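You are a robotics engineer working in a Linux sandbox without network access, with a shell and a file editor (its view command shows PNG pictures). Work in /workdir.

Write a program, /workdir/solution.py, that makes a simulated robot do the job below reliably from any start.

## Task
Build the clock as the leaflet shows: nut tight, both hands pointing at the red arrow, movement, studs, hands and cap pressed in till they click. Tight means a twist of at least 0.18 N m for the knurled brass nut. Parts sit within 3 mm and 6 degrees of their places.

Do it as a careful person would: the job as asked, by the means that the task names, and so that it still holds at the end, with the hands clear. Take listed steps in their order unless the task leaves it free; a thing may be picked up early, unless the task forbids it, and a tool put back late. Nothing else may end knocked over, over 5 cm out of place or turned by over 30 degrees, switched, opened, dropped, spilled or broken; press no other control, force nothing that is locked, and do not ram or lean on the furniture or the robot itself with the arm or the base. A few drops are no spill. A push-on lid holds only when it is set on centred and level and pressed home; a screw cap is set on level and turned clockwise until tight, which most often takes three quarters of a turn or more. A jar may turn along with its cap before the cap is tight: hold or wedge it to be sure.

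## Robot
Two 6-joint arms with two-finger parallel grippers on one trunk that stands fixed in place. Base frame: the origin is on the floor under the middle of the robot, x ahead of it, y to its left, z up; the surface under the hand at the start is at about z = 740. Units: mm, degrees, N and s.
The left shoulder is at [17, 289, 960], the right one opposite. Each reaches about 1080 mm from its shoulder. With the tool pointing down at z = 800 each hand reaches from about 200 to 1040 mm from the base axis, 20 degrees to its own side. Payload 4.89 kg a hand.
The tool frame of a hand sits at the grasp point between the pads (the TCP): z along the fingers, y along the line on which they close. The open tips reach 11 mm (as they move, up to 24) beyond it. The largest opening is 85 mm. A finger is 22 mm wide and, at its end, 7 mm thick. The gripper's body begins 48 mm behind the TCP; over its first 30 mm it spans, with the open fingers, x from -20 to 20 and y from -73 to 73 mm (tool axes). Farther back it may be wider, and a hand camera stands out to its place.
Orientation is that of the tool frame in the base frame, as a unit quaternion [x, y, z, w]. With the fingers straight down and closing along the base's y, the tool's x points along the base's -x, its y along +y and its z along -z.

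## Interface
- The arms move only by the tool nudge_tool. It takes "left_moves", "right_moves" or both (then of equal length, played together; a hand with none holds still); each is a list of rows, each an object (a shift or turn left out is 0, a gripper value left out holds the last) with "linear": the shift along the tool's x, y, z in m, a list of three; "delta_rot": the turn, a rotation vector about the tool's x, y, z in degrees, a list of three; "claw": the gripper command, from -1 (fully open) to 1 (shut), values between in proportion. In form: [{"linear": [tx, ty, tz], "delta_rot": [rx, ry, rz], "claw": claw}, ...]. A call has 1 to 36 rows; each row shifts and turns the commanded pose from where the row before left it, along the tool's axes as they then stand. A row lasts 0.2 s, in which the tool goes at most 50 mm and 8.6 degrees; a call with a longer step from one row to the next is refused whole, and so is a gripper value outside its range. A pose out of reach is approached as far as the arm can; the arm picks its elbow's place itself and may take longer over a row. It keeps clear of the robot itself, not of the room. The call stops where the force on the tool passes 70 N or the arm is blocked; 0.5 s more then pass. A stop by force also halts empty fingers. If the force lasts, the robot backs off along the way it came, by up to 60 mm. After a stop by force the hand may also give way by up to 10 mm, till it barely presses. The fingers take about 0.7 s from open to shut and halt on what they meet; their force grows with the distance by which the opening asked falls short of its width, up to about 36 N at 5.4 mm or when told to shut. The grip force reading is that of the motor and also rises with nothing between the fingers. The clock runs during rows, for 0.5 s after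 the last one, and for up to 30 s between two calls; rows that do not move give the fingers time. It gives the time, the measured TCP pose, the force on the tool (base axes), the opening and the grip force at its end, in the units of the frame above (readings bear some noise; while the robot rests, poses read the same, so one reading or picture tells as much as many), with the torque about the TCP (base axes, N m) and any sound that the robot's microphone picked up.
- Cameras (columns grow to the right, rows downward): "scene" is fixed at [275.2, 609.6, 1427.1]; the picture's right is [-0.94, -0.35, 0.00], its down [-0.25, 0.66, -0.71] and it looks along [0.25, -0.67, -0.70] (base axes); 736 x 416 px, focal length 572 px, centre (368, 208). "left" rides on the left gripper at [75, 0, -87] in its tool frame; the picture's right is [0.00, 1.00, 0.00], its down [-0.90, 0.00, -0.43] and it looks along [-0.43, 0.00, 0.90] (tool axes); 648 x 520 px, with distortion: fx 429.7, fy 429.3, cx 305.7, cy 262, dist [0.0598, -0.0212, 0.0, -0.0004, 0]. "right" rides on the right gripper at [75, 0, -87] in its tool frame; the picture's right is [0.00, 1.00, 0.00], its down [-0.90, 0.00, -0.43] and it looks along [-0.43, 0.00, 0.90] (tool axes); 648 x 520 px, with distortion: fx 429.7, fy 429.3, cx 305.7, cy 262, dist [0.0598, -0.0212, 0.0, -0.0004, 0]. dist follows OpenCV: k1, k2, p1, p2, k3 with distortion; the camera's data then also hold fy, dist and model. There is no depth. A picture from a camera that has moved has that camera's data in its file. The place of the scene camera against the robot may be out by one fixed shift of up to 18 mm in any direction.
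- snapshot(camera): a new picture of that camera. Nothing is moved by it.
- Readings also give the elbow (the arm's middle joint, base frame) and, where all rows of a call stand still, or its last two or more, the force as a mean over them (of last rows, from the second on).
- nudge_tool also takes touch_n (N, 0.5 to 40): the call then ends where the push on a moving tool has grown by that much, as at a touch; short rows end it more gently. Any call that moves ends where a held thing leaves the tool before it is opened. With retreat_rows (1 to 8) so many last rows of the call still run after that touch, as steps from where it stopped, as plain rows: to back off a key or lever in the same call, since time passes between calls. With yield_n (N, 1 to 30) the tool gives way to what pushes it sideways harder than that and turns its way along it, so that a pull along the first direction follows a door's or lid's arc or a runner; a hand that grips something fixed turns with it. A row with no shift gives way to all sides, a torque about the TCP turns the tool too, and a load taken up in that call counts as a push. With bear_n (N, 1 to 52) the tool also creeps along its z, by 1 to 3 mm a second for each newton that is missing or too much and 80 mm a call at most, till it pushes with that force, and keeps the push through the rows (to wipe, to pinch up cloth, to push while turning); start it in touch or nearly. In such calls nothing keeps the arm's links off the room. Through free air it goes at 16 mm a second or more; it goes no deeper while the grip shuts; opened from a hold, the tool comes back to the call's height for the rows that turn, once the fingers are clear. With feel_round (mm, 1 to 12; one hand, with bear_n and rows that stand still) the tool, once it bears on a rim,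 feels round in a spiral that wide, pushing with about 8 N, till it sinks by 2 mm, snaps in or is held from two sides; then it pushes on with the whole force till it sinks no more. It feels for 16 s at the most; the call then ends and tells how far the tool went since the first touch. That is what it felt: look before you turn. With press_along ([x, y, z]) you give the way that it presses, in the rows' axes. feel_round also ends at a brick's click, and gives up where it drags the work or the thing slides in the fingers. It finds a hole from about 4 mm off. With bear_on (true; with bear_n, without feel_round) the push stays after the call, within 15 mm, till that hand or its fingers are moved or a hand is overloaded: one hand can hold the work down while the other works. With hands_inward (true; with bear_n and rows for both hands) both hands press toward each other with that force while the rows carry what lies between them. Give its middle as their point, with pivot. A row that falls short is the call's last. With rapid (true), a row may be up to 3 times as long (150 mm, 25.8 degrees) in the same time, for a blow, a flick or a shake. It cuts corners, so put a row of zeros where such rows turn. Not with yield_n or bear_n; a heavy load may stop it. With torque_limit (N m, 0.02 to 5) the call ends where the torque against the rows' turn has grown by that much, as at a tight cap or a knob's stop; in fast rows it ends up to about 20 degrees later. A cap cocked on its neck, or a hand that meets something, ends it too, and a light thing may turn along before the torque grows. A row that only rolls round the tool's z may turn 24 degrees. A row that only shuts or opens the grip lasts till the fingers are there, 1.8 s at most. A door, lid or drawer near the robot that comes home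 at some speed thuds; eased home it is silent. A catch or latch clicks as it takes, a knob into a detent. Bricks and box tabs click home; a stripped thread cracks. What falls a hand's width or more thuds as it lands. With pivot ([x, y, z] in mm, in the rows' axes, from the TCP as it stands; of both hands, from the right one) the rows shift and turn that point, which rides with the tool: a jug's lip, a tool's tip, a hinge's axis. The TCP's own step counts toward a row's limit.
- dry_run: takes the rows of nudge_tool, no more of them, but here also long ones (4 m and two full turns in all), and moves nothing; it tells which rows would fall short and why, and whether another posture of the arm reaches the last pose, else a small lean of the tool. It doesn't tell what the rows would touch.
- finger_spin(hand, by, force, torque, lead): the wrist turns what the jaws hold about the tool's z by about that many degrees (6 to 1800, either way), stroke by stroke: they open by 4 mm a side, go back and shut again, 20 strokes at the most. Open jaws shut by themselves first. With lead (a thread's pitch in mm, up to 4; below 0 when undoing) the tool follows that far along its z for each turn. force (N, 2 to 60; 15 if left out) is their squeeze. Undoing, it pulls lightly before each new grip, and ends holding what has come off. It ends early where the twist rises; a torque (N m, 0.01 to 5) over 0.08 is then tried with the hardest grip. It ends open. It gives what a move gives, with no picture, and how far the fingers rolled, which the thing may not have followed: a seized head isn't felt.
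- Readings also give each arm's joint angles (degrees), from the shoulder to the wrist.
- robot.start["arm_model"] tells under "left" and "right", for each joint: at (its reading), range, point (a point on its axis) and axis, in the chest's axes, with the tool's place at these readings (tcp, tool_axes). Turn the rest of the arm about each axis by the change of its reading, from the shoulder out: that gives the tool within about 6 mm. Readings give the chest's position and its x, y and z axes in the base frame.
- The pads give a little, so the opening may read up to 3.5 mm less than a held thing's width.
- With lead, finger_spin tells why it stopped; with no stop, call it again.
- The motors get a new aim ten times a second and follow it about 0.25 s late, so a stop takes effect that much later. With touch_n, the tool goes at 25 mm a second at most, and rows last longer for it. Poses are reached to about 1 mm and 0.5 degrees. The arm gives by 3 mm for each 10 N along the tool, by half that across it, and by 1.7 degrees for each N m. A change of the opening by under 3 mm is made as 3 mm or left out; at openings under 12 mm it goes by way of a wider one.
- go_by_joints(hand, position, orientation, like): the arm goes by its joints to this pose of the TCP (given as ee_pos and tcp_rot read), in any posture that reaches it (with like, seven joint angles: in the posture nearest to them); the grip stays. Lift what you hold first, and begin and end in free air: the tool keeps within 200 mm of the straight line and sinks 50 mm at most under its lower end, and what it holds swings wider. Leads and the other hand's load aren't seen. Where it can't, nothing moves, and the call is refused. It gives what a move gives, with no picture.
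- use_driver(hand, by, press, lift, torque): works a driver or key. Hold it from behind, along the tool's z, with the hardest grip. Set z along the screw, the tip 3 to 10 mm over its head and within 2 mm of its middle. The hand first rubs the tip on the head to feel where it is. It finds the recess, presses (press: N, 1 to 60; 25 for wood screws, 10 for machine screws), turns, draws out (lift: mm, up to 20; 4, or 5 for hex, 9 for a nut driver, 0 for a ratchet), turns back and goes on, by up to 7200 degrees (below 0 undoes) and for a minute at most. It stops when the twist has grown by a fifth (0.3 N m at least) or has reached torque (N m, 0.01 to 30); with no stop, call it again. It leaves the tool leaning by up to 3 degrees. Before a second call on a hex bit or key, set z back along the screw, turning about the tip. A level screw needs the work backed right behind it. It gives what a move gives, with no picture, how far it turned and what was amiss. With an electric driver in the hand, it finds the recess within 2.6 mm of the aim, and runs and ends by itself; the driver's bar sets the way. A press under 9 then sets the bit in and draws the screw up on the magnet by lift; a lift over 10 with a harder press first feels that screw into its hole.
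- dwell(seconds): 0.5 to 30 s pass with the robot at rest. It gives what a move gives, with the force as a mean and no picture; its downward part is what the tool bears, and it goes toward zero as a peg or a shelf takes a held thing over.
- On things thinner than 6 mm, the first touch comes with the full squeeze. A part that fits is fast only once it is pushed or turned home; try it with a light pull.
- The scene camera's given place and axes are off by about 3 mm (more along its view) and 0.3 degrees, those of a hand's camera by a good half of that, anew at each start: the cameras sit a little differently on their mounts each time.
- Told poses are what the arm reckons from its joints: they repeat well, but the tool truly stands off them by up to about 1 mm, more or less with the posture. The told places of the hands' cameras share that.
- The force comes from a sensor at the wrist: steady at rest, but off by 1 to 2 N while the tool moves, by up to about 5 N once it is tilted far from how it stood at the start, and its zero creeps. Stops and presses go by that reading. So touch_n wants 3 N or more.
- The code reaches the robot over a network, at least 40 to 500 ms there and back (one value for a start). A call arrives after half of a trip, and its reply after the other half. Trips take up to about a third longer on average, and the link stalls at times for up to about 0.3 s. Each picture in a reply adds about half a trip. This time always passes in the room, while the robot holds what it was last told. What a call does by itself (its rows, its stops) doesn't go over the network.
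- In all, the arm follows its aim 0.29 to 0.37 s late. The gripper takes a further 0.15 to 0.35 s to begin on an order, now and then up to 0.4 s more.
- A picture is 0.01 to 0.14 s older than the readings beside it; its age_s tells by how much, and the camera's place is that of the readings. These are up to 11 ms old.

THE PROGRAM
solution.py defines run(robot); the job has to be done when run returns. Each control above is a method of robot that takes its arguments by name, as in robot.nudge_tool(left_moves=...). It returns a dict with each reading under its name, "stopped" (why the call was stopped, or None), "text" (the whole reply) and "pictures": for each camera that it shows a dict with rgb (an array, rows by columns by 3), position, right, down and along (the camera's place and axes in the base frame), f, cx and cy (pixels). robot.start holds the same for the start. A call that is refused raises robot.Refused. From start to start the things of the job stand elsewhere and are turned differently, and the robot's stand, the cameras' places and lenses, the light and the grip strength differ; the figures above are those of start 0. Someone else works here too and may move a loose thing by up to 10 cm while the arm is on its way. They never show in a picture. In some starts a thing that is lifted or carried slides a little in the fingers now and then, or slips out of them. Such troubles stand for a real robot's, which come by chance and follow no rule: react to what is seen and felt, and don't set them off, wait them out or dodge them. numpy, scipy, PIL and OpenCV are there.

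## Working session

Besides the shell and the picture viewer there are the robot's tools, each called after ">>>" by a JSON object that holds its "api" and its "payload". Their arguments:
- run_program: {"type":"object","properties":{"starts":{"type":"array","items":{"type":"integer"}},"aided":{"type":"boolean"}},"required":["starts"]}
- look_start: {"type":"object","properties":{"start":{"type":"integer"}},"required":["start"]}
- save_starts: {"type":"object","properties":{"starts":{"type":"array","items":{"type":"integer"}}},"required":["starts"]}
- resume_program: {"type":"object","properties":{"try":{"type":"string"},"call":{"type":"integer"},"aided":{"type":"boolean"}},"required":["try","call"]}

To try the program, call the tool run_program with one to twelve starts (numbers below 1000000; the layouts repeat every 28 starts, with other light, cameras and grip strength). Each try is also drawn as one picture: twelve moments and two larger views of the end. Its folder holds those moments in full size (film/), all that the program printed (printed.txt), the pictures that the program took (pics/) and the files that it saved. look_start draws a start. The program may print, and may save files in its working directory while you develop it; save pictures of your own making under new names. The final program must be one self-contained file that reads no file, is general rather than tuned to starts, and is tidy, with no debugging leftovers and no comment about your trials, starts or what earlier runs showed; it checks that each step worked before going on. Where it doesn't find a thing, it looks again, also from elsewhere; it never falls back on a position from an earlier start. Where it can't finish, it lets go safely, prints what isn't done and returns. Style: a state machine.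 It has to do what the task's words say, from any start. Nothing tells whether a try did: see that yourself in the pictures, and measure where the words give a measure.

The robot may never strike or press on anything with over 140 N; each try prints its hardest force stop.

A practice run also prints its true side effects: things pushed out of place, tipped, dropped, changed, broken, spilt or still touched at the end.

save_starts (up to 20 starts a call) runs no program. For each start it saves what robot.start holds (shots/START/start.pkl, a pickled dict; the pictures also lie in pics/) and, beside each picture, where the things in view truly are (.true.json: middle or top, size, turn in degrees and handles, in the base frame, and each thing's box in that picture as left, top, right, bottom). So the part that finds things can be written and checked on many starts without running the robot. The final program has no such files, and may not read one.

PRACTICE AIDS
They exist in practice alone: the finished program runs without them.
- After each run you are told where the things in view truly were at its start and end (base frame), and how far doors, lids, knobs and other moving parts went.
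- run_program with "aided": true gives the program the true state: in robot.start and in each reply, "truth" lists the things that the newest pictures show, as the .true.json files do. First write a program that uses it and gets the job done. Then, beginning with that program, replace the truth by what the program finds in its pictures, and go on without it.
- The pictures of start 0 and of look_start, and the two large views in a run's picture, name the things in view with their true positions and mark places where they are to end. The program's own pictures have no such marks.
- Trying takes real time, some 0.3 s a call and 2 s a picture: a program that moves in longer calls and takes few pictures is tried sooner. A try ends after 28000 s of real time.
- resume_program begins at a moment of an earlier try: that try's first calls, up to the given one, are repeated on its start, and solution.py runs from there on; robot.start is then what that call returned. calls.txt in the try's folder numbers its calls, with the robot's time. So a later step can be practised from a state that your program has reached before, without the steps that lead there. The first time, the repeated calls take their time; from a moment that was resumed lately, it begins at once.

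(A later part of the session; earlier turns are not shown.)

>>> {"api": "run_program", "payload": {"starts": [200,201,202,203,204,205,206,207,208,209,210,211]}}

```text
start 200: the program ran to its end; ended at 1196 s after 555 calls; force stops 0; side effects: none; picture: runs/052_start200/film.png
truly, at the start (base frame, mm): marbled clock dial middle [634.0, 36.0, 748.0], turned -86.0 degrees; yellow centre cover middle [738.0, 285.0, 745.0], turned -94.0 degrees; steel washer middle [685.0, -234.0, 758.0], turned -95.0 degrees; small orange stud middle [551.0, 318.0, 748.0], turned -42.0 degrees; large teal stud middle [496.0, 264.0, 760.0], turned -119.0 degrees; small orange stud middle [498.0, 155.0, 748.0], turned 44.0 degrees; small orange stud middle [712.0, 293.0, 758.0], turned -130.0 degrees; small orange stud middle [568.0, 232.0, 748.0], turned -164.0 degrees; large teal stud middle [633.0, 219.0, 750.0], turned 44.0 degrees; small orange stud middle [539.0, -115.0, 748.0], turned -143.0 degrees; small orange stud middle [487.0, -191.0, 748.0], turned 91.0 degrees; large teal stud middle [562.0, -281.0, 750.0], turned 178.0 degrees; large teal stud middle [598.0, -144.0, 760.0], turned -90.0 degrees; small orange stud middle [598.0, -186.0, 760.0], turned -90.0 degrees; small orange stud middle [599.0, -228.0, 760.0], turned -90.0 degrees; clock movement middle [716.0, 199.0, 758.0], turned 0.0 degrees
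truly, at the end (base frame, mm): marbled clock dial middle [631.0, 37.0, 748.0], turned -86.0 degrees; yellow centre cover middle [632.0, 37.0, 762.0], turned -104.0 degrees; small orange stud middle [665.0, 106.0, 758.0], turned 77.0 degrees; large teal stud middle [554.0, 31.0, 758.0], turned -130.0 degrees; small orange stud middle [598.0, -32.0, 758.0], turned 88.0 degrees; small orange stud middle [588.0, 101.0, 758.0], turned -77.0 degrees; small orange stud middle [568.0, -6.0, 758.0], turned 60.0 degrees; large teal stud middle [708.0, 43.0, 758.0], turned 33.0 degrees; small orange stud middle [695.0, 80.0, 758.0], turned -162.0 degrees; small orange stud middle [562.0, 70.0, 758.0], turned -150.0 degrees; large teal stud middle [625.0, 114.0, 758.0], turned -178.0 degrees; large teal stud middle [637.0, -40.0, 758.0], turned -85.0 degrees; small orange stud middle [700.0, 4.0, 758.0], turned -85.0 degrees; small orange stud middle [675.0, -27.0, 758.0], turned -85.0 degrees; knurled brass nut middle [631.0, 37.0, 774.0], turned 121.0 degrees; short hour hand middle [650.0, 38.0, 782.0], turned -86.0 degrees
cover: it slipped out of the fingers
The clock is built.

start 201: the program ran to its end; ended at 1100 s after 548 calls; force stops 0; side effects: none; picture: runs/052_start201/film.png
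truly, at the start (base frame, mm): marbled clock dial middle [486.0, -8.0, 748.0], turned -84.0 degrees; yellow centre cover middle [761.0, 210.0, 745.0], turned -37.0 degrees; steel washer middle [751.0, -242.0, 758.0], turned -90.0 degrees; small orange stud middle [563.0, 272.0, 748.0], turned 64.0 degrees; large teal stud middle [528.0, 203.0, 750.0], turned 73.0 degrees; small orange stud middle [591.0, 138.0, 760.0], turned -90.0 degrees; small orange stud middle [686.0, 289.0, 748.0], turned -137.0 degrees; small orange stud middle [633.0, 180.0, 760.0], turned -90.0 degrees; large teal stud middle [798.0, 8.0, 750.0], turned -76.0 degrees; small orange stud middle [553.0, -161.0, 748.0], turned -100.0 degrees; small orange stud middle [556.0, -224.0, 748.0], turned 35.0 degrees; large teal stud middle [480.0, -176.0, 750.0], turned -74.0 degrees; large teal stud middle [691.0, -54.0, 750.0], turned -170.0 degrees; small orange stud middle [665.0, -217.0, 750.0], turned 111.0 degrees; small orange stud middle [671.0, -304.0, 750.0], turned -88.0 degrees; clock movement middle [633.0, 9.0, 758.0], turned 53.0 degrees
truly, at the end (base frame, mm): marbled clock dial middle [485.0, -8.0, 748.0], turned -85.0 degrees; yellow centre cover middle [484.0, -7.0, 762.0], turned -62.0 degrees; small orange stud middle [440.0, 55.0, 758.0], turned 105.0 degrees; large teal stud middle [408.0, -15.0, 758.0], turned 48.0 degrees; small orange stud middle [555.0, -40.0, 758.0], turned -114.0 degrees; small orange stud middle [415.0, 24.0, 758.0], turned 147.0 degrees; small orange stud middle [529.0, -71.0, 758.0], turned -70.0 degrees; large teal stud middle [477.0, 69.0, 758.0], turned -85.0 degrees; small orange stud middle [517.0, 62.0, 758.0], turned -127.0 degrees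; small orange stud middle [547.0, 37.0, 758.0], turned -106.0 degrees; large teal stud middle [561.0, -1.0, 758.0], turned -68.0 degrees; large teal stud middle [492.0, -85.0, 758.0], turned -165.0 degrees; small orange stud middle [453.0, -78.0, 758.0], turned -166.0 degrees; small orange stud middle [422.0, -53.0, 758.0], turned 123.0 degrees; clock movement middle [485.0, -8.0, 773.0], turned -84.0 degrees; knurled brass nut middle [485.0, -8.0, 774.0], turned -150.0 degrees
The clock is built.

start 202: the program ran to its end; ended at 1075 s after 539 calls; force stops 0; side effects: none; picture: runs/052_start202/film.png
truly, at the start (base frame, mm): marbled clock dial middle [777.0, 18.0, 748.0], turned 171.0 degrees; yellow centre cover middle [476.0, 244.0, 745.0], turned -22.0 degrees; steel washer middle [804.0, -271.0, 758.0], turned -113.0 degrees; small orange stud middle [661.0, 250.0, 760.0], turned -83.0 degrees; large teal stud middle [510.0, 76.0, 750.0], turned 76.0 degrees; small orange stud middle [671.0, 166.0, 760.0], turned -83.0 degrees; small orange stud middle [702.0, 255.0, 760.0], turned -83.0 degrees; small orange stud middle [743.0, 220.0, 748.0], turned -39.0 degrees; large teal stud middle [713.0, 172.0, 760.0], turned -83.0 degrees; small orange stud middle [604.0, -116.0, 748.0], turned -156.0 degrees; small orange stud middle [641.0, -170.0, 760.0], turned -90.0 degrees; large teal stud middle [462.0, -225.0, 750.0], turned 24.0 degrees; large teal stud middle [683.0, -128.0, 760.0], turned -90.0 degrees; small orange stud middle [683.0, -170.0, 760.0], turned -90.0 degrees; small orange stud middle [710.0, -264.0, 748.0], turned 3.0 degrees; clock movement middle [827.0, 205.0, 758.0], turned 60.0 degrees
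truly, at the end (base frame, mm): marbled clock dial middle [774.0, 20.0, 748.0], turned 172.0 degrees; yellow centre cover middle [774.0, 21.0, 762.0], turned -32.0 degrees; steel washer middle [774.0, 21.0, 769.0], turned -114.0 degrees; small orange stud middle [822.0, 81.0, 758.0], turned -90.0 degrees; large teal stud middle [785.0, 96.0, 758.0], turned 82.0 degrees; small orange stud middle [727.0, -40.0, 758.0], turned -90.0 degrees; small orange stud middle [746.0, 92.0, 758.0], turned -106.0 degrees; small orange stud middle [803.0, -51.0, 758.0], turned 66.0 degrees; large teal stud middle [763.0, -56.0, 758.0], turned -90.0 degrees; small orange stud middle [835.0, -27.0, 758.0], turned -80.0 degrees; small orange stud middle [714.0, 68.0, 758.0], turned -82.0 degrees; large teal stud middle [851.0, 9.0, 758.0], turned 30.0 degrees; large teal stud middle [698.0, 31.0, 758.0], turned -83.0 degrees; small orange stud middle [703.0, -8.0, 758.0], turned -38.0 degrees; small orange stud middle [846.0, 49.0, 758.0], turned -140.0 degrees; knurled brass nut middle [774.0, 20.0, 774.0], turned -177.0 degrees
The clock is built.

start 203: the program ran to its end; ended at 658 s after 347 calls; force stops 0; side effects: clock nut on the floor; picture: runs/052_start203/film.png
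truly, at the start (base frame, mm): marbled clock dial middle [695.0, -23.0, 748.0], turned 19.0 degrees; yellow centre cover middle [778.0, 255.0, 745.0], turned -178.0 degrees; steel washer middle [784.0, -287.0, 758.0], turned -90.0 degrees; small orange stud middle [645.0, 276.0, 748.0], turned 19.0 degrees; large teal stud middle [548.0, 132.0, 750.0], turned 2.0 degrees; small orange stud middle [596.0, 147.0, 748.0], turned -52.0 degrees; small orange stud middle [676.0, 239.0, 760.0], turned -92.0 degrees; small orange stud middle [675.0, 197.0, 760.0], turned -92.0 degrees; large teal stud middle [674.0, 156.0, 760.0], turned -92.0 degrees; small orange stud middle [588.0, -175.0, 748.0], turned 111.0 degrees; small orange stud middle [607.0, -231.0, 748.0], turned 57.0 degrees; large teal stud middle [566.0, -321.0, 750.0], turned 27.0 degrees; large teal stud middle [683.0, -178.0, 760.0], turned -90.0 degrees; small orange stud middle [683.0, -220.0, 760.0], turned -90.0 degrees; small orange stud middle [659.0, -341.0, 750.0], turned -142.0 degrees; clock movement middle [764.0, 149.0, 766.0], turned -67.0 degrees
truly, at the end (base frame, mm): marbled clock dial middle [695.0, -23.0, 748.0], turned 19.0 degrees; yellow centre cover middle [695.0, -22.0, 762.0], turned 171.0 degrees; steel washer middle [696.0, -23.0, 769.0], turned -85.0 degrees; small orange stud middle [645.0, 276.0, 748.0], turned 19.0 degrees; small orange stud middle [676.0, 239.0, 760.0], turned -92.0 degrees; small orange stud middle [675.0, 197.0, 760.0], turned -92.0 degrees; large teal stud middle [674.0, 156.0, 760.0], turned -92.0 degrees; small orange stud middle [588.0, -175.0, 748.0], turned 111.0 degrees; small orange stud middle [607.0, -231.0, 748.0], turned 57.0 degrees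; large teal stud middle [566.0, -321.0, 750.0], turned 27.0 degrees; large teal stud middle [683.0, -178.0, 760.0], turned -90.0 degrees; small orange stud middle [683.0, -220.0, 760.0], turned -90.0 degrees; small orange stud middle [659.0, -341.0, 750.0], turned -142.0 degrees; clock movement middle [695.0, -23.0, 773.0], turned 19.0 degrees; knurled brass nut middle [161.0, -225.0, 4.0], turned -104.0 degrees; short hour hand middle [775.0, -185.0, 759.0], turned -90.0 degrees
nut: the fingers closed to 0 mm, not to 28 mm
nut: a move fell short: stopped in row 10 (right hand): the held thing left the tool
nut: it isn't on its thread
nut: it isn't on its thread
nut: it isn't on its thread
nut: it isn't on its thread
nut: it isn't on its thread
nut: it isn't on its thread
nut: it isn't on its thread
nut: it isn't on its thread
Not done: nut, teal stud at 12 o'clock, teal stud at 3 o'clock, teal stud at 6 o'clock, teal stud at 9 o'clock, orange stud at 1 o'clock, orange stud at 2 o'clock, orange stud at 4 o'clock, orange stud at 5 o'clock, orange stud at 7 o'clock, orange stud at 8 o'clock, orange stud at 10 o'clock, orange stud at 11 o'clock, hour hand, minute hand, cap

start 204: the program ran to its end; ended at 1201 s after 653 calls; force stops 0; side effects: none; picture: runs/052_start204/film.png
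truly, at the start (base frame, mm): marbled clock dial middle [670.0, 23.0, 748.0], turned -175.0 degrees; yellow centre cover middle [842.0, 22.0, 745.0], turned -39.0 degrees; steel washer middle [875.0, -220.0, 758.0], turned -87.0 degrees; small orange stud middle [607.0, 302.0, 748.0], turned 174.0 degrees; large teal stud middle [633.0, 226.0, 760.0], turned -91.0 degrees; small orange stud middle [632.0, 184.0, 760.0], turned -91.0 degrees; small orange stud middle [755.0, 322.0, 748.0], turned 84.0 degrees; small orange stud middle [789.0, 239.0, 748.0], turned -162.0 degrees; large teal stud middle [800.0, 194.0, 750.0], turned -110.0 degrees; small orange stud middle [617.0, -122.0, 748.0], turned -165.0 degrees; small orange stud middle [612.0, -165.0, 748.0], turned -72.0 degrees; large teal stud middle [689.0, -203.0, 760.0], turned -92.0 degrees; large teal stud middle [774.0, -116.0, 750.0], turned -91.0 degrees; small orange stud middle [733.0, -163.0, 760.0], turned -92.0 degrees; small orange stud middle [770.0, -251.0, 750.0], turned 47.0 degrees; clock movement middle [849.0, 112.0, 758.0], turned 115.0 degrees
truly, at the end (base frame, mm): marbled clock dial middle [669.0, 22.0, 748.0], turned -176.0 degrees; yellow centre cover middle [669.0, 22.0, 762.0], turned -37.0 degrees; small orange stud middle [733.0, 65.0, 758.0], turned 86.0 degrees; large teal stud middle [675.0, -55.0, 758.0], turned -102.0 degrees; small orange stud middle [636.0, -47.0, 758.0], turned -102.0 degrees; small orange stud middle [712.0, -42.0, 758.0], turned 111.0 degrees; small orange stud middle [702.0, 91.0, 758.0], turned 92.0 degrees; large teal stud middle [592.0, 16.0, 758.0], turned -120.0 degrees; small orange stud middle [600.0, 55.0, 758.0], turned -133.0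 degrees; small orange stud middle [626.0, 86.0, 758.0], turned -178.0 degrees; large teal stud middle [663.0, 99.0, 758.0], turned -72.0 degrees; large teal stud middle [746.0, 28.0, 758.0], turned -46.0 degrees; small orange stud middle [605.0, -21.0, 758.0], turned -132.0 degrees; small orange stud middle [738.0, -11.0, 758.0], turned 166.0 degrees; knurled brass nut middle [669.0, 22.0, 774.0], turned 108.0 degrees; short hour hand middle [671.0, 3.0, 782.0], turned -174.0 degrees
orange stud at 5 o'clock: the orange stud isn't where it was seen
The clock is built.

start 205: the program ran to its end; ended at 1217 s after 576 calls; force stops 0; side effects: none; picture: runs/052_start205/film.png
truly, at the start (base frame, mm): marbled clock dial middle [741.0, 36.0, 748.0], turned 86.0 degrees; yellow centre cover middle [774.0, 321.0, 745.0], turned -81.0 degrees; steel washer middle [776.0, -227.0, 758.0], turned -96.0 degrees; small orange stud middle [629.0, 272.0, 760.0], turned -89.0 degrees; large teal stud middle [630.0, 230.0, 760.0], turned -89.0 degrees; small orange stud middle [570.0, 194.0, 748.0], turned 61.0 degrees; small orange stud middle [752.0, 313.0, 758.0], turned 14.0 degrees; small orange stud middle [720.0, 226.0, 748.0], turned 157.0 degrees; large teal stud middle [755.0, 181.0, 750.0], turned -137.0 degrees; small orange stud middle [595.0, -116.0, 748.0], turned 58.0 degrees; small orange stud middle [599.0, -190.0, 748.0], turned -169.0 degrees; large teal stud middle [589.0, -241.0, 750.0], turned -83.0 degrees; large teal stud middle [694.0, -109.0, 760.0], turned -91.0 degrees; small orange stud middle [693.0, -151.0, 760.0], turned -91.0 degrees; small orange stud middle [705.0, -269.0, 750.0], turned 39.0 degrees;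 clock movement middle [818.0, 205.0, 758.0], turned -88.0 degrees
truly, at the end (base frame, mm): marbled clock dial middle [742.0, 34.0, 748.0], turned 85.0 degrees; yellow centre cover middle [742.0, 34.0, 762.0], turned -88.0 degrees; small orange stud middle [709.0, 104.0, 758.0], turned -86.0 degrees; large teal stud middle [818.0, 27.0, 758.0], turned -86.0 degrees; small orange stud middle [774.0, -36.0, 758.0], turned 122.0 degrees; small orange stud middle [786.0, 97.0, 758.0], turned 94.0 degrees; small orange stud middle [812.0, 67.0, 758.0], turned 46.0 degrees; large teal stud middle [665.0, 41.0, 758.0], turned -141.0 degrees; small orange stud middle [805.0, -10.0, 758.0], turned -60.0 degrees; small orange stud middle [672.0, 2.0, 758.0], turned -90.0 degrees; large teal stud middle [735.0, -42.0, 758.0], turned -72.0 degrees; large teal stud middle [749.0, 111.0, 758.0], turned -81.0 degrees; small orange stud middle [679.0, 79.0, 758.0], turned -81.0 degrees; small orange stud middle [697.0, -29.0, 758.0], turned 31.0 degrees; knurled brass nut middle [742.0, 34.0, 774.0], turned 92.0 degrees; short hour hand middle [723.0, 36.0, 782.0], turned 85.0 degrees
orange stud at 11 o'clock: the orange stud doesn't lie as it was seen
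The clock is built.

start 206: the program ran to its end; ended at 1293 s after 663 calls; force stops 0; side effects: none; picture: runs/052_start206/film.png
truly, at the start (base frame, mm): marbled clock dial middle [605.0, 32.0, 748.0], turned -92.0 degrees; yellow centre cover middle [755.0, 88.0, 745.0], turned 177.0 degrees; steel washer middle [722.0, -244.0, 758.0], turned -100.0 degrees; small orange stud middle [487.0, 323.0, 748.0], turned -130.0 degrees; large teal stud middle [398.0, 175.0, 750.0], turned 134.0 degrees; small orange stud middle [455.0, 190.0, 748.0], turned -43.0 degrees; small orange stud middle [629.0, 294.0, 748.0], turned -50.0 degrees; small orange stud middle [583.0, 230.0, 760.0], turned -90.0 degrees; large teal stud middle [583.0, 188.0, 760.0], turned -90.0 degrees; small orange stud middle [492.0, -99.0, 748.0], turned 102.0 degrees; small orange stud middle [485.0, -142.0, 750.0], turned 153.0 degrees; large teal stud middle [453.0, -104.0, 750.0], turned -37.0 degrees; large teal stud middle [583.0, -93.0, 750.0], turned 6.0 degrees; small orange stud middle [613.0, -180.0, 748.0], turned -165.0 degrees; small orange stud middle [613.0, -261.0, 748.0], turned -14.0 degrees; clock movement middle [679.0, 178.0, 758.0], turned 139.0 degrees
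truly, at the end (base frame, mm): marbled clock dial middle [605.0, 34.0, 748.0], turned -92.0 degrees; yellow centre cover middle [605.0, 33.0, 762.0], turned 173.0 degrees; small orange stud middle [540.0, 75.0, 758.0], turned 141.0 degrees; large teal stud middle [528.0, 37.0, 758.0], turned 131.0 degrees; small orange stud middle [537.0, -2.0, 758.0], turned 157.0 degrees; small orange stud middle [646.0, 99.0, 758.0], turned 131.0 degrees; small orange stud middle [670.0, -7.0, 758.0], turned -138.0 degrees; large teal stud middle [682.0, 31.0, 758.0], turned -92.0 degrees; small orange stud middle [641.0, -34.0, 758.0], turned 95.0 degrees; small orange stud middle [564.0, -32.0, 758.0], turned -65.0 degrees; large teal stud middle [602.0, -43.0, 758.0], turned -39.0 degrees; large teal stud middle [608.0, 111.0, 758.0], turned -129.0 degrees; small orange stud middle [673.0, 70.0, 758.0], turned 65.0 degrees; small orange stud middle [569.0, 102.0, 758.0], turned -104.0 degrees; knurled brass nut middle [605.0, 34.0, 774.0], turned -54.0 degrees; short hour hand middle [624.0, 33.0, 782.0], turned -93.0 degrees
teal stud at 12 o'clock: the teal stud doesn't lie as it was seen
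The clock is built.

start 207: the program ran to its end; ended at 1399 s after 669 calls; force stops 0; side effects: none; picture: runs/052_start207/film.png
truly, at the start (base frame, mm): marbled clock dial middle [589.0, -16.0, 748.0], turned 85.0 degrees; yellow centre cover middle [750.0, 37.0, 745.0], turned -139.0 degrees; steel washer middle [788.0, -293.0, 758.0], turned -98.0 degrees; small orange stud middle [525.0, 207.0, 748.0], turned -79.0 degrees; large teal stud middle [589.0, 187.0, 760.0], turned -77.0 degrees; small orange stud middle [526.0, 156.0, 748.0], turned 92.0 degrees; small orange stud middle [658.0, 297.0, 748.0], turned -66.0 degrees; small orange stud middle [663.0, 199.0, 748.0], turned -180.0 degrees; large teal stud middle [640.0, 156.0, 760.0], turned -77.0 degrees; small orange stud middle [600.0, -167.0, 748.0], turned 67.0 degrees; small orange stud middle [522.0, -232.0, 750.0], turned -146.0 degrees; large teal stud middle [567.0, -298.0, 759.0], turned -5.0 degrees; large teal stud middle [666.0, -186.0, 750.0], turned -96.0 degrees; small orange stud middle [670.0, -226.0, 748.0], turned 106.0 degrees; small orange stud middle [666.0, -279.0, 750.0], turned 105.0 degrees; clock movement middle [733.0, 191.0, 766.0], turned -85.0 degrees
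truly, at the end (base frame, mm): marbled clock dial middle [587.0, -15.0, 748.0], turned 85.0 degrees; yellow centre cover middle [587.0, -16.0, 762.0], turned -146.0 degrees; steel washer middle [587.0, -16.0, 769.0], turned -99.0 degrees; small orange stud middle [657.0, 17.0, 758.0], turned 158.0 degrees; small orange stud middle [619.0, -85.0, 758.0], turned 101.0 degrees; small orange stud middle [517.0, -48.0, 758.0], turned 143.0 degrees; small orange stud middle [543.0, -78.0, 758.0], turned -61.0 degrees; large teal stud middle [664.0, -22.0, 758.0], turned 20.0 degrees; large teal stud middle [580.0, -92.0, 758.0], turned 27.0 degrees; small orange stud middle [650.0, -60.0, 758.0], turned 40.0 degrees; knurled brass nut middle [587.0, -15.0, 774.0], turned 153.0 degrees
orange stud at 1 o'clock: a move fell short: stopped in row 7 (left hand): the held thing left the tool
The clock is built.

start 208: the program ran to its end; ended at 1055 s after 553 calls; force stops 0; side effects: none; picture: runs/052_start208/film.png
truly, at the start (base frame, mm): marbled clock dial middle [660.0, -23.0, 748.0], turned -88.0 degrees; yellow centre cover middle [706.0, 233.0, 745.0], turned -9.0 degrees; steel washer middle [713.0, -313.0, 758.0], turned -95.0 degrees; small orange stud middle [486.0, 239.0, 748.0], turned 70.0 degrees; large teal stud middle [541.0, 180.0, 760.0], turned -90.0 degrees; small orange stud middle [473.0, 137.0, 748.0], turned -63.0 degrees; small orange stud middle [635.0, 240.0, 748.0], turned 150.0 degrees; small orange stud middle [640.0, 196.0, 748.0], turned 56.0 degrees; large teal stud middle [583.0, 138.0, 760.0], turned -90.0 degrees; small orange stud middle [484.0, -197.0, 748.0], turned -51.0 degrees; small orange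 stud middle [546.0, -228.0, 760.0], turned -97.0 degrees; large teal stud middle [456.0, -331.0, 750.0], turned -127.0 degrees; large teal stud middle [593.0, -191.0, 760.0], turned -97.0 degrees; small orange stud middle [588.0, -232.0, 760.0], turned -97.0 degrees; small orange stud middle [597.0, -316.0, 748.0], turned -32.0 degrees; clock movement middle [670.0, 125.0, 758.0], turned -132.0 degrees
truly, at the end (base frame, mm): marbled clock dial middle [660.0, -22.0, 748.0], turned -89.0 degrees; yellow centre cover middle [660.0, -23.0, 762.0], turned -26.0 degrees; small orange stud middle [726.0, 18.0, 758.0], turned 53.0 degrees; large teal stud middle [583.0, -24.0, 758.0], turned -89.0 degrees; small orange stud middle [594.0, -62.0, 758.0], turned 57.0 degrees; small orange stud middle [620.0, 43.0, 758.0], turned 105.0 degrees; small orange stud middle [623.0, -90.0, 758.0], turned 114.0 degrees; large teal stud middle [737.0, -21.0, 758.0], turned -90.0 degrees; small orange stud middle [593.0, 15.0, 758.0], turned -148.0 degrees; small orange stud middle [700.0, -88.0, 758.0], turned -96.0 degrees; large teal stud middle [658.0, 55.0, 758.0], turned -125.0 degrees; large teal stud middle [662.0, -99.0, 758.0], turned -96.0 degrees; small orange stud middle [728.0, -59.0, 758.0], turned -82.0 degrees; small orange stud middle [697.0, 45.0, 758.0], turned -41.0 degrees; knurled brass nut middle [660.0, -22.0, 774.0], turned -27.0 degrees; short hour hand middle [679.0, -22.0, 782.0], turned -90.0 degrees
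The clock is built.

start 209: the program ran to its end; ended at 1172 s after 607 calls; force stops 0; side effects: none; picture: runs/052_start209/film.png
truly, at the start (base frame, mm): marbled clock dial middle [804.0, -40.0, 748.0], turned 179.0 degrees; yellow centre cover middle [802.0, 235.0, 745.0], turned 134.0 degrees; steel washer middle [785.0, -330.0, 758.0], turned -104.0 degrees; small orange stud middle [639.0, 280.0, 748.0], turned 161.0 degrees; large teal stud middle [517.0, 108.0, 750.0], turned 161.0 degrees; small orange stud middle [588.0, 141.0, 748.0], turned 97.0 degrees; small orange stud middle [668.0, 259.0, 748.0], turned 120.0 degrees; small orange stud middle [722.0, 168.0, 748.0], turned -59.0 degrees; large teal stud middle [683.0, 138.0, 760.0], turned -90.0 degrees; small orange stud middle [572.0, -188.0, 750.0], turned 175.0 degrees; small orange stud middle [625.0, -263.0, 760.0], turned -88.0 degrees; large teal stud middle [535.0, -151.0, 750.0], turned 168.0 degrees; large teal stud middle [661.0, -77.0, 750.0], turned 70.0 degrees; small orange stud middle [667.0, -262.0, 760.0], turned -88.0 degrees; small orange stud middle [668.0, -304.0, 760.0], turned -88.0 degrees; clock movement middle [654.0, 24.0, 758.0], turned -46.0 degrees
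truly, at the end (base frame, mm): marbled clock dial middle [802.0, -40.0, 748.0], turned 179.0 degrees; yellow centre cover middle [802.0, -39.0, 762.0], turned 103.0 degrees; small orange stud middle [870.0, -3.0, 758.0], turned 53.0 degrees; large teal stud middle [804.0, 37.0, 758.0], turned 159.0 degrees; small orange stud middle [842.0, 26.0, 758.0], turned 123.0 degrees; small orange stud middle [839.0, -107.0, 758.0], turned 30.0 degrees; small orange stud middle [765.0, 28.0, 758.0], turned -12.0 degrees; small orange stud middle [735.0, -77.0, 758.0], turned -133.0 degrees; large teal stud middle [725.0, -38.0, 758.0], turned 166.0 degrees; large teal stud middle [879.0, -42.0, 758.0], turned 176.0 degrees; small orange stud middle [762.0, -106.0, 758.0], turned -74.0 degrees; small orange stud middle [736.0, 0.0, 758.0], turned -59.0 degrees; long white wall middle [624.0, 425.0, 774.0], turned -90.0 degrees; notched blue wall middle [672.0, 425.0, 774.0], turned -90.0 degrees; wall holder middle [696.0, 425.0, 750.0], turned -90.0 degrees; long white wall middle [720.0, 425.0, 774.0], turned -90.0 degrees
teal stud at 12 o'clock: the fingers closed to 0 mm, not to 21 mm
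orange stud at 8 o'clock: the fingers met something 5 mm too early
The clock is built.

start 210: the program ran to its end; ended at 1223 s after 666 calls; force stops 0; side effects: none; picture: runs/052_start210/film.png
truly, at the start (base frame, mm): marbled clock dial middle [705.0, 39.0, 748.0], turned -171.0 degrees; yellow centre cover middle [815.0, 272.0, 745.0], turned -115.0 degrees; steel washer middle [727.0, -260.0, 758.0], turned -99.0 degrees; small orange stud middle [592.0, 328.0, 748.0], turned -150.0 degrees; large teal stud middle [496.0, 191.0, 750.0], turned -105.0 degrees; small orange stud middle [499.0, 150.0, 748.0], turned 17.0 degrees; small orange stud middle [668.0, 268.0, 748.0], turned 1.0 degrees; small orange stud middle [633.0, 230.0, 760.0], turned -90.0 degrees; large teal stud middle [633.0, 188.0, 760.0], turned -90.0 degrees; small orange stud middle [602.0, -145.0, 760.0], turned -89.0 degrees; small orange stud middle [499.0, -191.0, 748.0], turned -164.0 degrees; large teal stud middle [493.0, -136.0, 750.0], turned -21.0 degrees; large teal stud middle [644.0, -144.0, 760.0], turned -89.0 degrees; small orange stud middle [644.0, -186.0, 760.0], turned -89.0 degrees; small orange stud middle [645.0, -228.0, 760.0], turned -89.0 degrees; clock movement middle [706.0, 211.0, 758.0], turned -155.0 degrees
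truly, at the end (base frame, mm): marbled clock dial middle [704.0, 38.0, 748.0], turned -171.0 degrees; yellow centre cover middle [705.0, 38.0, 762.0], turned -124.0 degrees; small orange stud middle [764.0, 86.0, 758.0], turned 72.0 degrees; large teal stud middle [693.0, 114.0, 758.0], turned -98.0 degrees; small orange stud middle [732.0, 110.0, 758.0], turned 90.0 degrees; small orange stud middle [753.0, -22.0, 758.0], turned -12.0 degrees; small orange stud middle [676.0, -34.0, 758.0], turned -97.0 degrees; large teal stud middle [716.0, -38.0, 758.0], turned -96.0 degrees; small orange stud middle [644.0, -10.0, 758.0], turned -141.0 degrees; small orange stud middle [776.0, 10.0, 758.0], turned 127.0 degrees; large teal stud middle [780.0, 50.0, 758.0], turned 16.0 degrees; large teal stud middle [628.0, 26.0, 758.0], turned -81.0 degrees; small orange stud middle [633.0, 66.0, 758.0], turned -66.0 degrees; small orange stud middle [656.0, 98.0, 758.0], turned -80.0 degrees; knurled brass nut middle [704.0, 38.0, 774.0], turned 98.0 degrees; short hour hand middle [708.0, 20.0, 782.0], turned -169.0 degrees
teal stud at 9 o'clock: it slipped out of the fingers
orange stud at 11 o'clock: it slipped out of the fingers
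The clock is built.

start 211: the program ran to its end; ended at 1217 s after 556 calls; force stops 0; side effects: none; picture: runs/052_start211/film.png
truly, at the start (base frame, mm): marbled clock dial middle [577.0, 47.0, 748.0], turned 0.0 degrees; yellow centre cover middle [799.0, 314.0, 745.0], turned -6.0 degrees; steel washer middle [810.0, -223.0, 758.0], turned -85.0 degrees; small orange stud middle [587.0, 320.0, 747.0], turned 143.0 degrees; large teal stud middle [590.0, 236.0, 760.0], turned -79.0 degrees; small orange stud middle [598.0, 195.0, 760.0], turned -79.0 degrees; small orange stud middle [606.0, 351.0, 748.0], turned 14.0 degrees; small orange stud middle [631.0, 244.0, 760.0], turned -79.0 degrees; large teal stud middle [639.0, 203.0, 760.0], turned -79.0 degrees; small orange stud middle [561.0, -87.0, 748.0], turned -52.0 degrees; small orange stud middle [591.0, -170.0, 760.0], turned -90.0 degrees; large teal stud middle [478.0, -205.0, 750.0], turned 105.0 degrees; large teal stud middle [633.0, -128.0, 760.0], turned -90.0 degrees; small orange stud middle [633.0, -170.0, 760.0], turned -90.0 degrees; small orange stud middle [642.0, -251.0, 748.0], turned 71.0 degrees; clock movement middle [799.0, 171.0, 758.0], turned -22.0 degrees
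truly, at the end (base frame, mm): marbled clock dial middle [575.0, 48.0, 748.0], turned 0.0 degrees; yellow centre cover middle [575.0, 48.0, 762.0], turned -21.0 degrees; small orange stud middle [536.0, 114.0, 758.0], turned 14.0 degrees; large teal stud middle [575.0, -29.0, 758.0], turned -94.0 degrees; small orange stud middle [613.0, 115.0, 758.0], turned -79.0 degrees; small orange stud middle [508.0, 86.0, 758.0], turned 118.0 degrees; small orange stud middle [642.0, 86.0, 758.0], turned -94.0 degrees; large teal stud middle [575.0, 125.0, 758.0], turned -93.0 degrees; small orange stud middle [537.0, -19.0, 758.0], turned -126.0 degrees; small orange stud middle [642.0, 9.0, 758.0], turned -89.0 degrees; large teal stud middle [498.0, 47.0, 758.0], turned 120.0 degrees; large teal stud middle [652.0, 48.0, 758.0], turned -90.0 degrees; small orange stud middle [614.0, -19.0, 758.0], turned -74.0 degrees; small orange stud middle [508.0, 9.0, 758.0], turned -108.0 degrees; knurled brass nut middle [575.0, 48.0, 774.0], turned 180.0 degrees; short hour hand middle [575.0, 66.0, 782.0], turned 1.0 degrees
nut: the fingers closed to 0 mm, not to 28 mm
The clock is built.
```

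View /workdir/runs/052_start203/film.png

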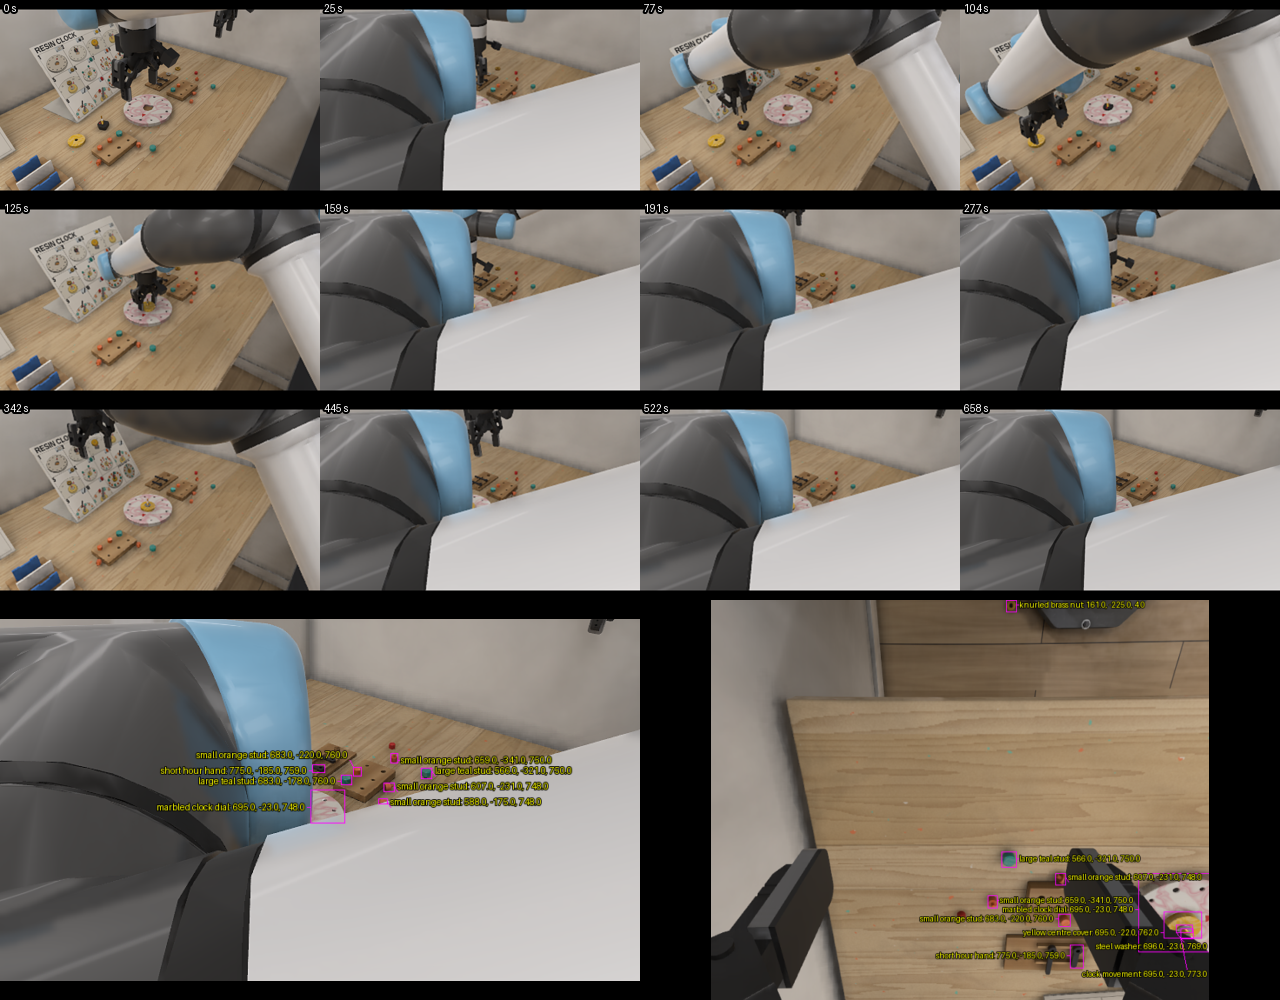

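```bash
cd /workdir; ls runs/052_start203 runs/052_start203/film; ls runs/052_start203/pics | wc -l; cut -c1-220 runs/052_start203/calls.txt | sed -n 60,175p
```

```text
runs/052_start203:
calls.txt
film
film.png
pics
printed.txt
solution.py

runs/052_start203/film:
00_0s.png
01_25s.png
02_77s.png
03_104s.png
04_125s.png
05_159s.png
06_191s.png
07_277s.png
08_342s.png
09_445s.png
10_522s.png
11_658s.png
314
60 117.6 s nudge_tool
61 117.7 s snapshot
62 119.3 s nudge_tool
63 124.7 s nudge_tool
64 125.9 s nudge_tool
65 127.2 s nudge_tool
66 127.3 s snapshot
67 132.3 s nudge_tool
68 135.7 s nudge_tool
69 135.7 s snapshot
70 138.0 s nudge_tool
71 138.3 s snapshot
72 142.0 s nudge_tool
73 142.0 s snapshot
74 143.4 s nudge_tool
75 145.5 s nudge_tool
76 146.7 s nudge_tool
77 148.0 s nudge_tool
78 150.8 s nudge_tool
79 150.8 s snapshot
80 152.4 s nudge_tool
81 156.7 s nudge_tool
82 157.9 s nudge_tool
83 159.2 s nudge_tool
84 159.3 s snapshot
85 163.1 s nudge_tool
86 163.2 s snapshot
87 165.5 s nudge_tool
88 165.5 s snapshot
89 167.8 s nudge_tool
90 167.8 s snapshot
91 169.1 s nudge_tool
92 171.0 s nudge_tool
93 172.4 s nudge_tool
94 173.7 s nudge_tool
95 175.0 s nudge_tool
96 178.6 s nudge_tool
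97 181.1 s nudge_tool
98 181.2 s snapshot
99 181.3 s snapshot
100 183.0 s nudge_tool
101 183.0 s snapshot
102 183.1 s snapshot
103 185.0 s nudge_tool
104 185.1 s snapshot
105 185.2 s snapshot
106 187.1 s nudge_tool
107 187.1 s snapshot
108 187.2 s snapshot
109 190.9 s nudge_tool
110 192.7 s nudge_tool
111 192.7 s snapshot
112 195.5 s nudge_tool
113 195.5 s snapshot
114 198.4 s nudge_tool
115 198.5 s snapshot
116 219.6 s nudge_tool
117 219.7 s snapshot
118 222.0 s nudge_tool
119 222.1 s snapshot
120 224.3 s nudge_tool
121 224.4 s snapshot
122 225.4 s nudge_tool
123 227.3 s nudge_tool
124 228.8 s nudge_tool
125 230.1 s nudge_tool
126 232.9 s nudge_tool
127 236.4 s nudge_tool
128 238.7 s nudge_tool
129 238.7 s snapshot
130 238.8 s snapshot
131 240.6 s nudge_tool
132 240.6 s snapshot
133 240.7 s snapshot
134 242.7 s nudge_tool
135 242.8 s snapshot
136 242.9 s snapshot
137 244.8 s nudge_tool
138 244.9 s snapshot
139 245.0 s snapshot
140 248.5 s nudge_tool
141 250.7 s nudge_tool
142 250.7 s snapshot
143 253.5 s nudge_tool
144 253.5 s snapshot
145 256.4 s nudge_tool
146 256.5 s snapshot
147 277.2 s nudge_tool
148 277.2 s snapshot
149 278.3 s nudge_tool
150 280.1 s nudge_tool
151 281.4 s nudge_tool
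152 284.9 s nudge_tool
153 287.6 s nudge_tool
154 287.7 s snapshot
155 287.8 s snapshot
156 289.5 s nudge_tool
157 289.5 s snapshot
158 289.6 s snapshot
159 291.8 s nudge_tool
160 291.8 s snapshot
161 291.9 s snapshot
162 293.8 s nudge_tool
163 293.9 s snapshot
164 294.0 s snapshot
165 298.1 s nudge_tool
166 300.1 s nudge_tool
167 300.2 s snapshot
168 302.7 s nudge_tool
169 302.8 s snapshot
170 305.7 s nudge_tool
171 305.7 s snapshot
172 324.0 s nudge_tool
173 324.0 s snapshot
174 325.1 s nudge_tool
175 326.9 s nudge_tool
```

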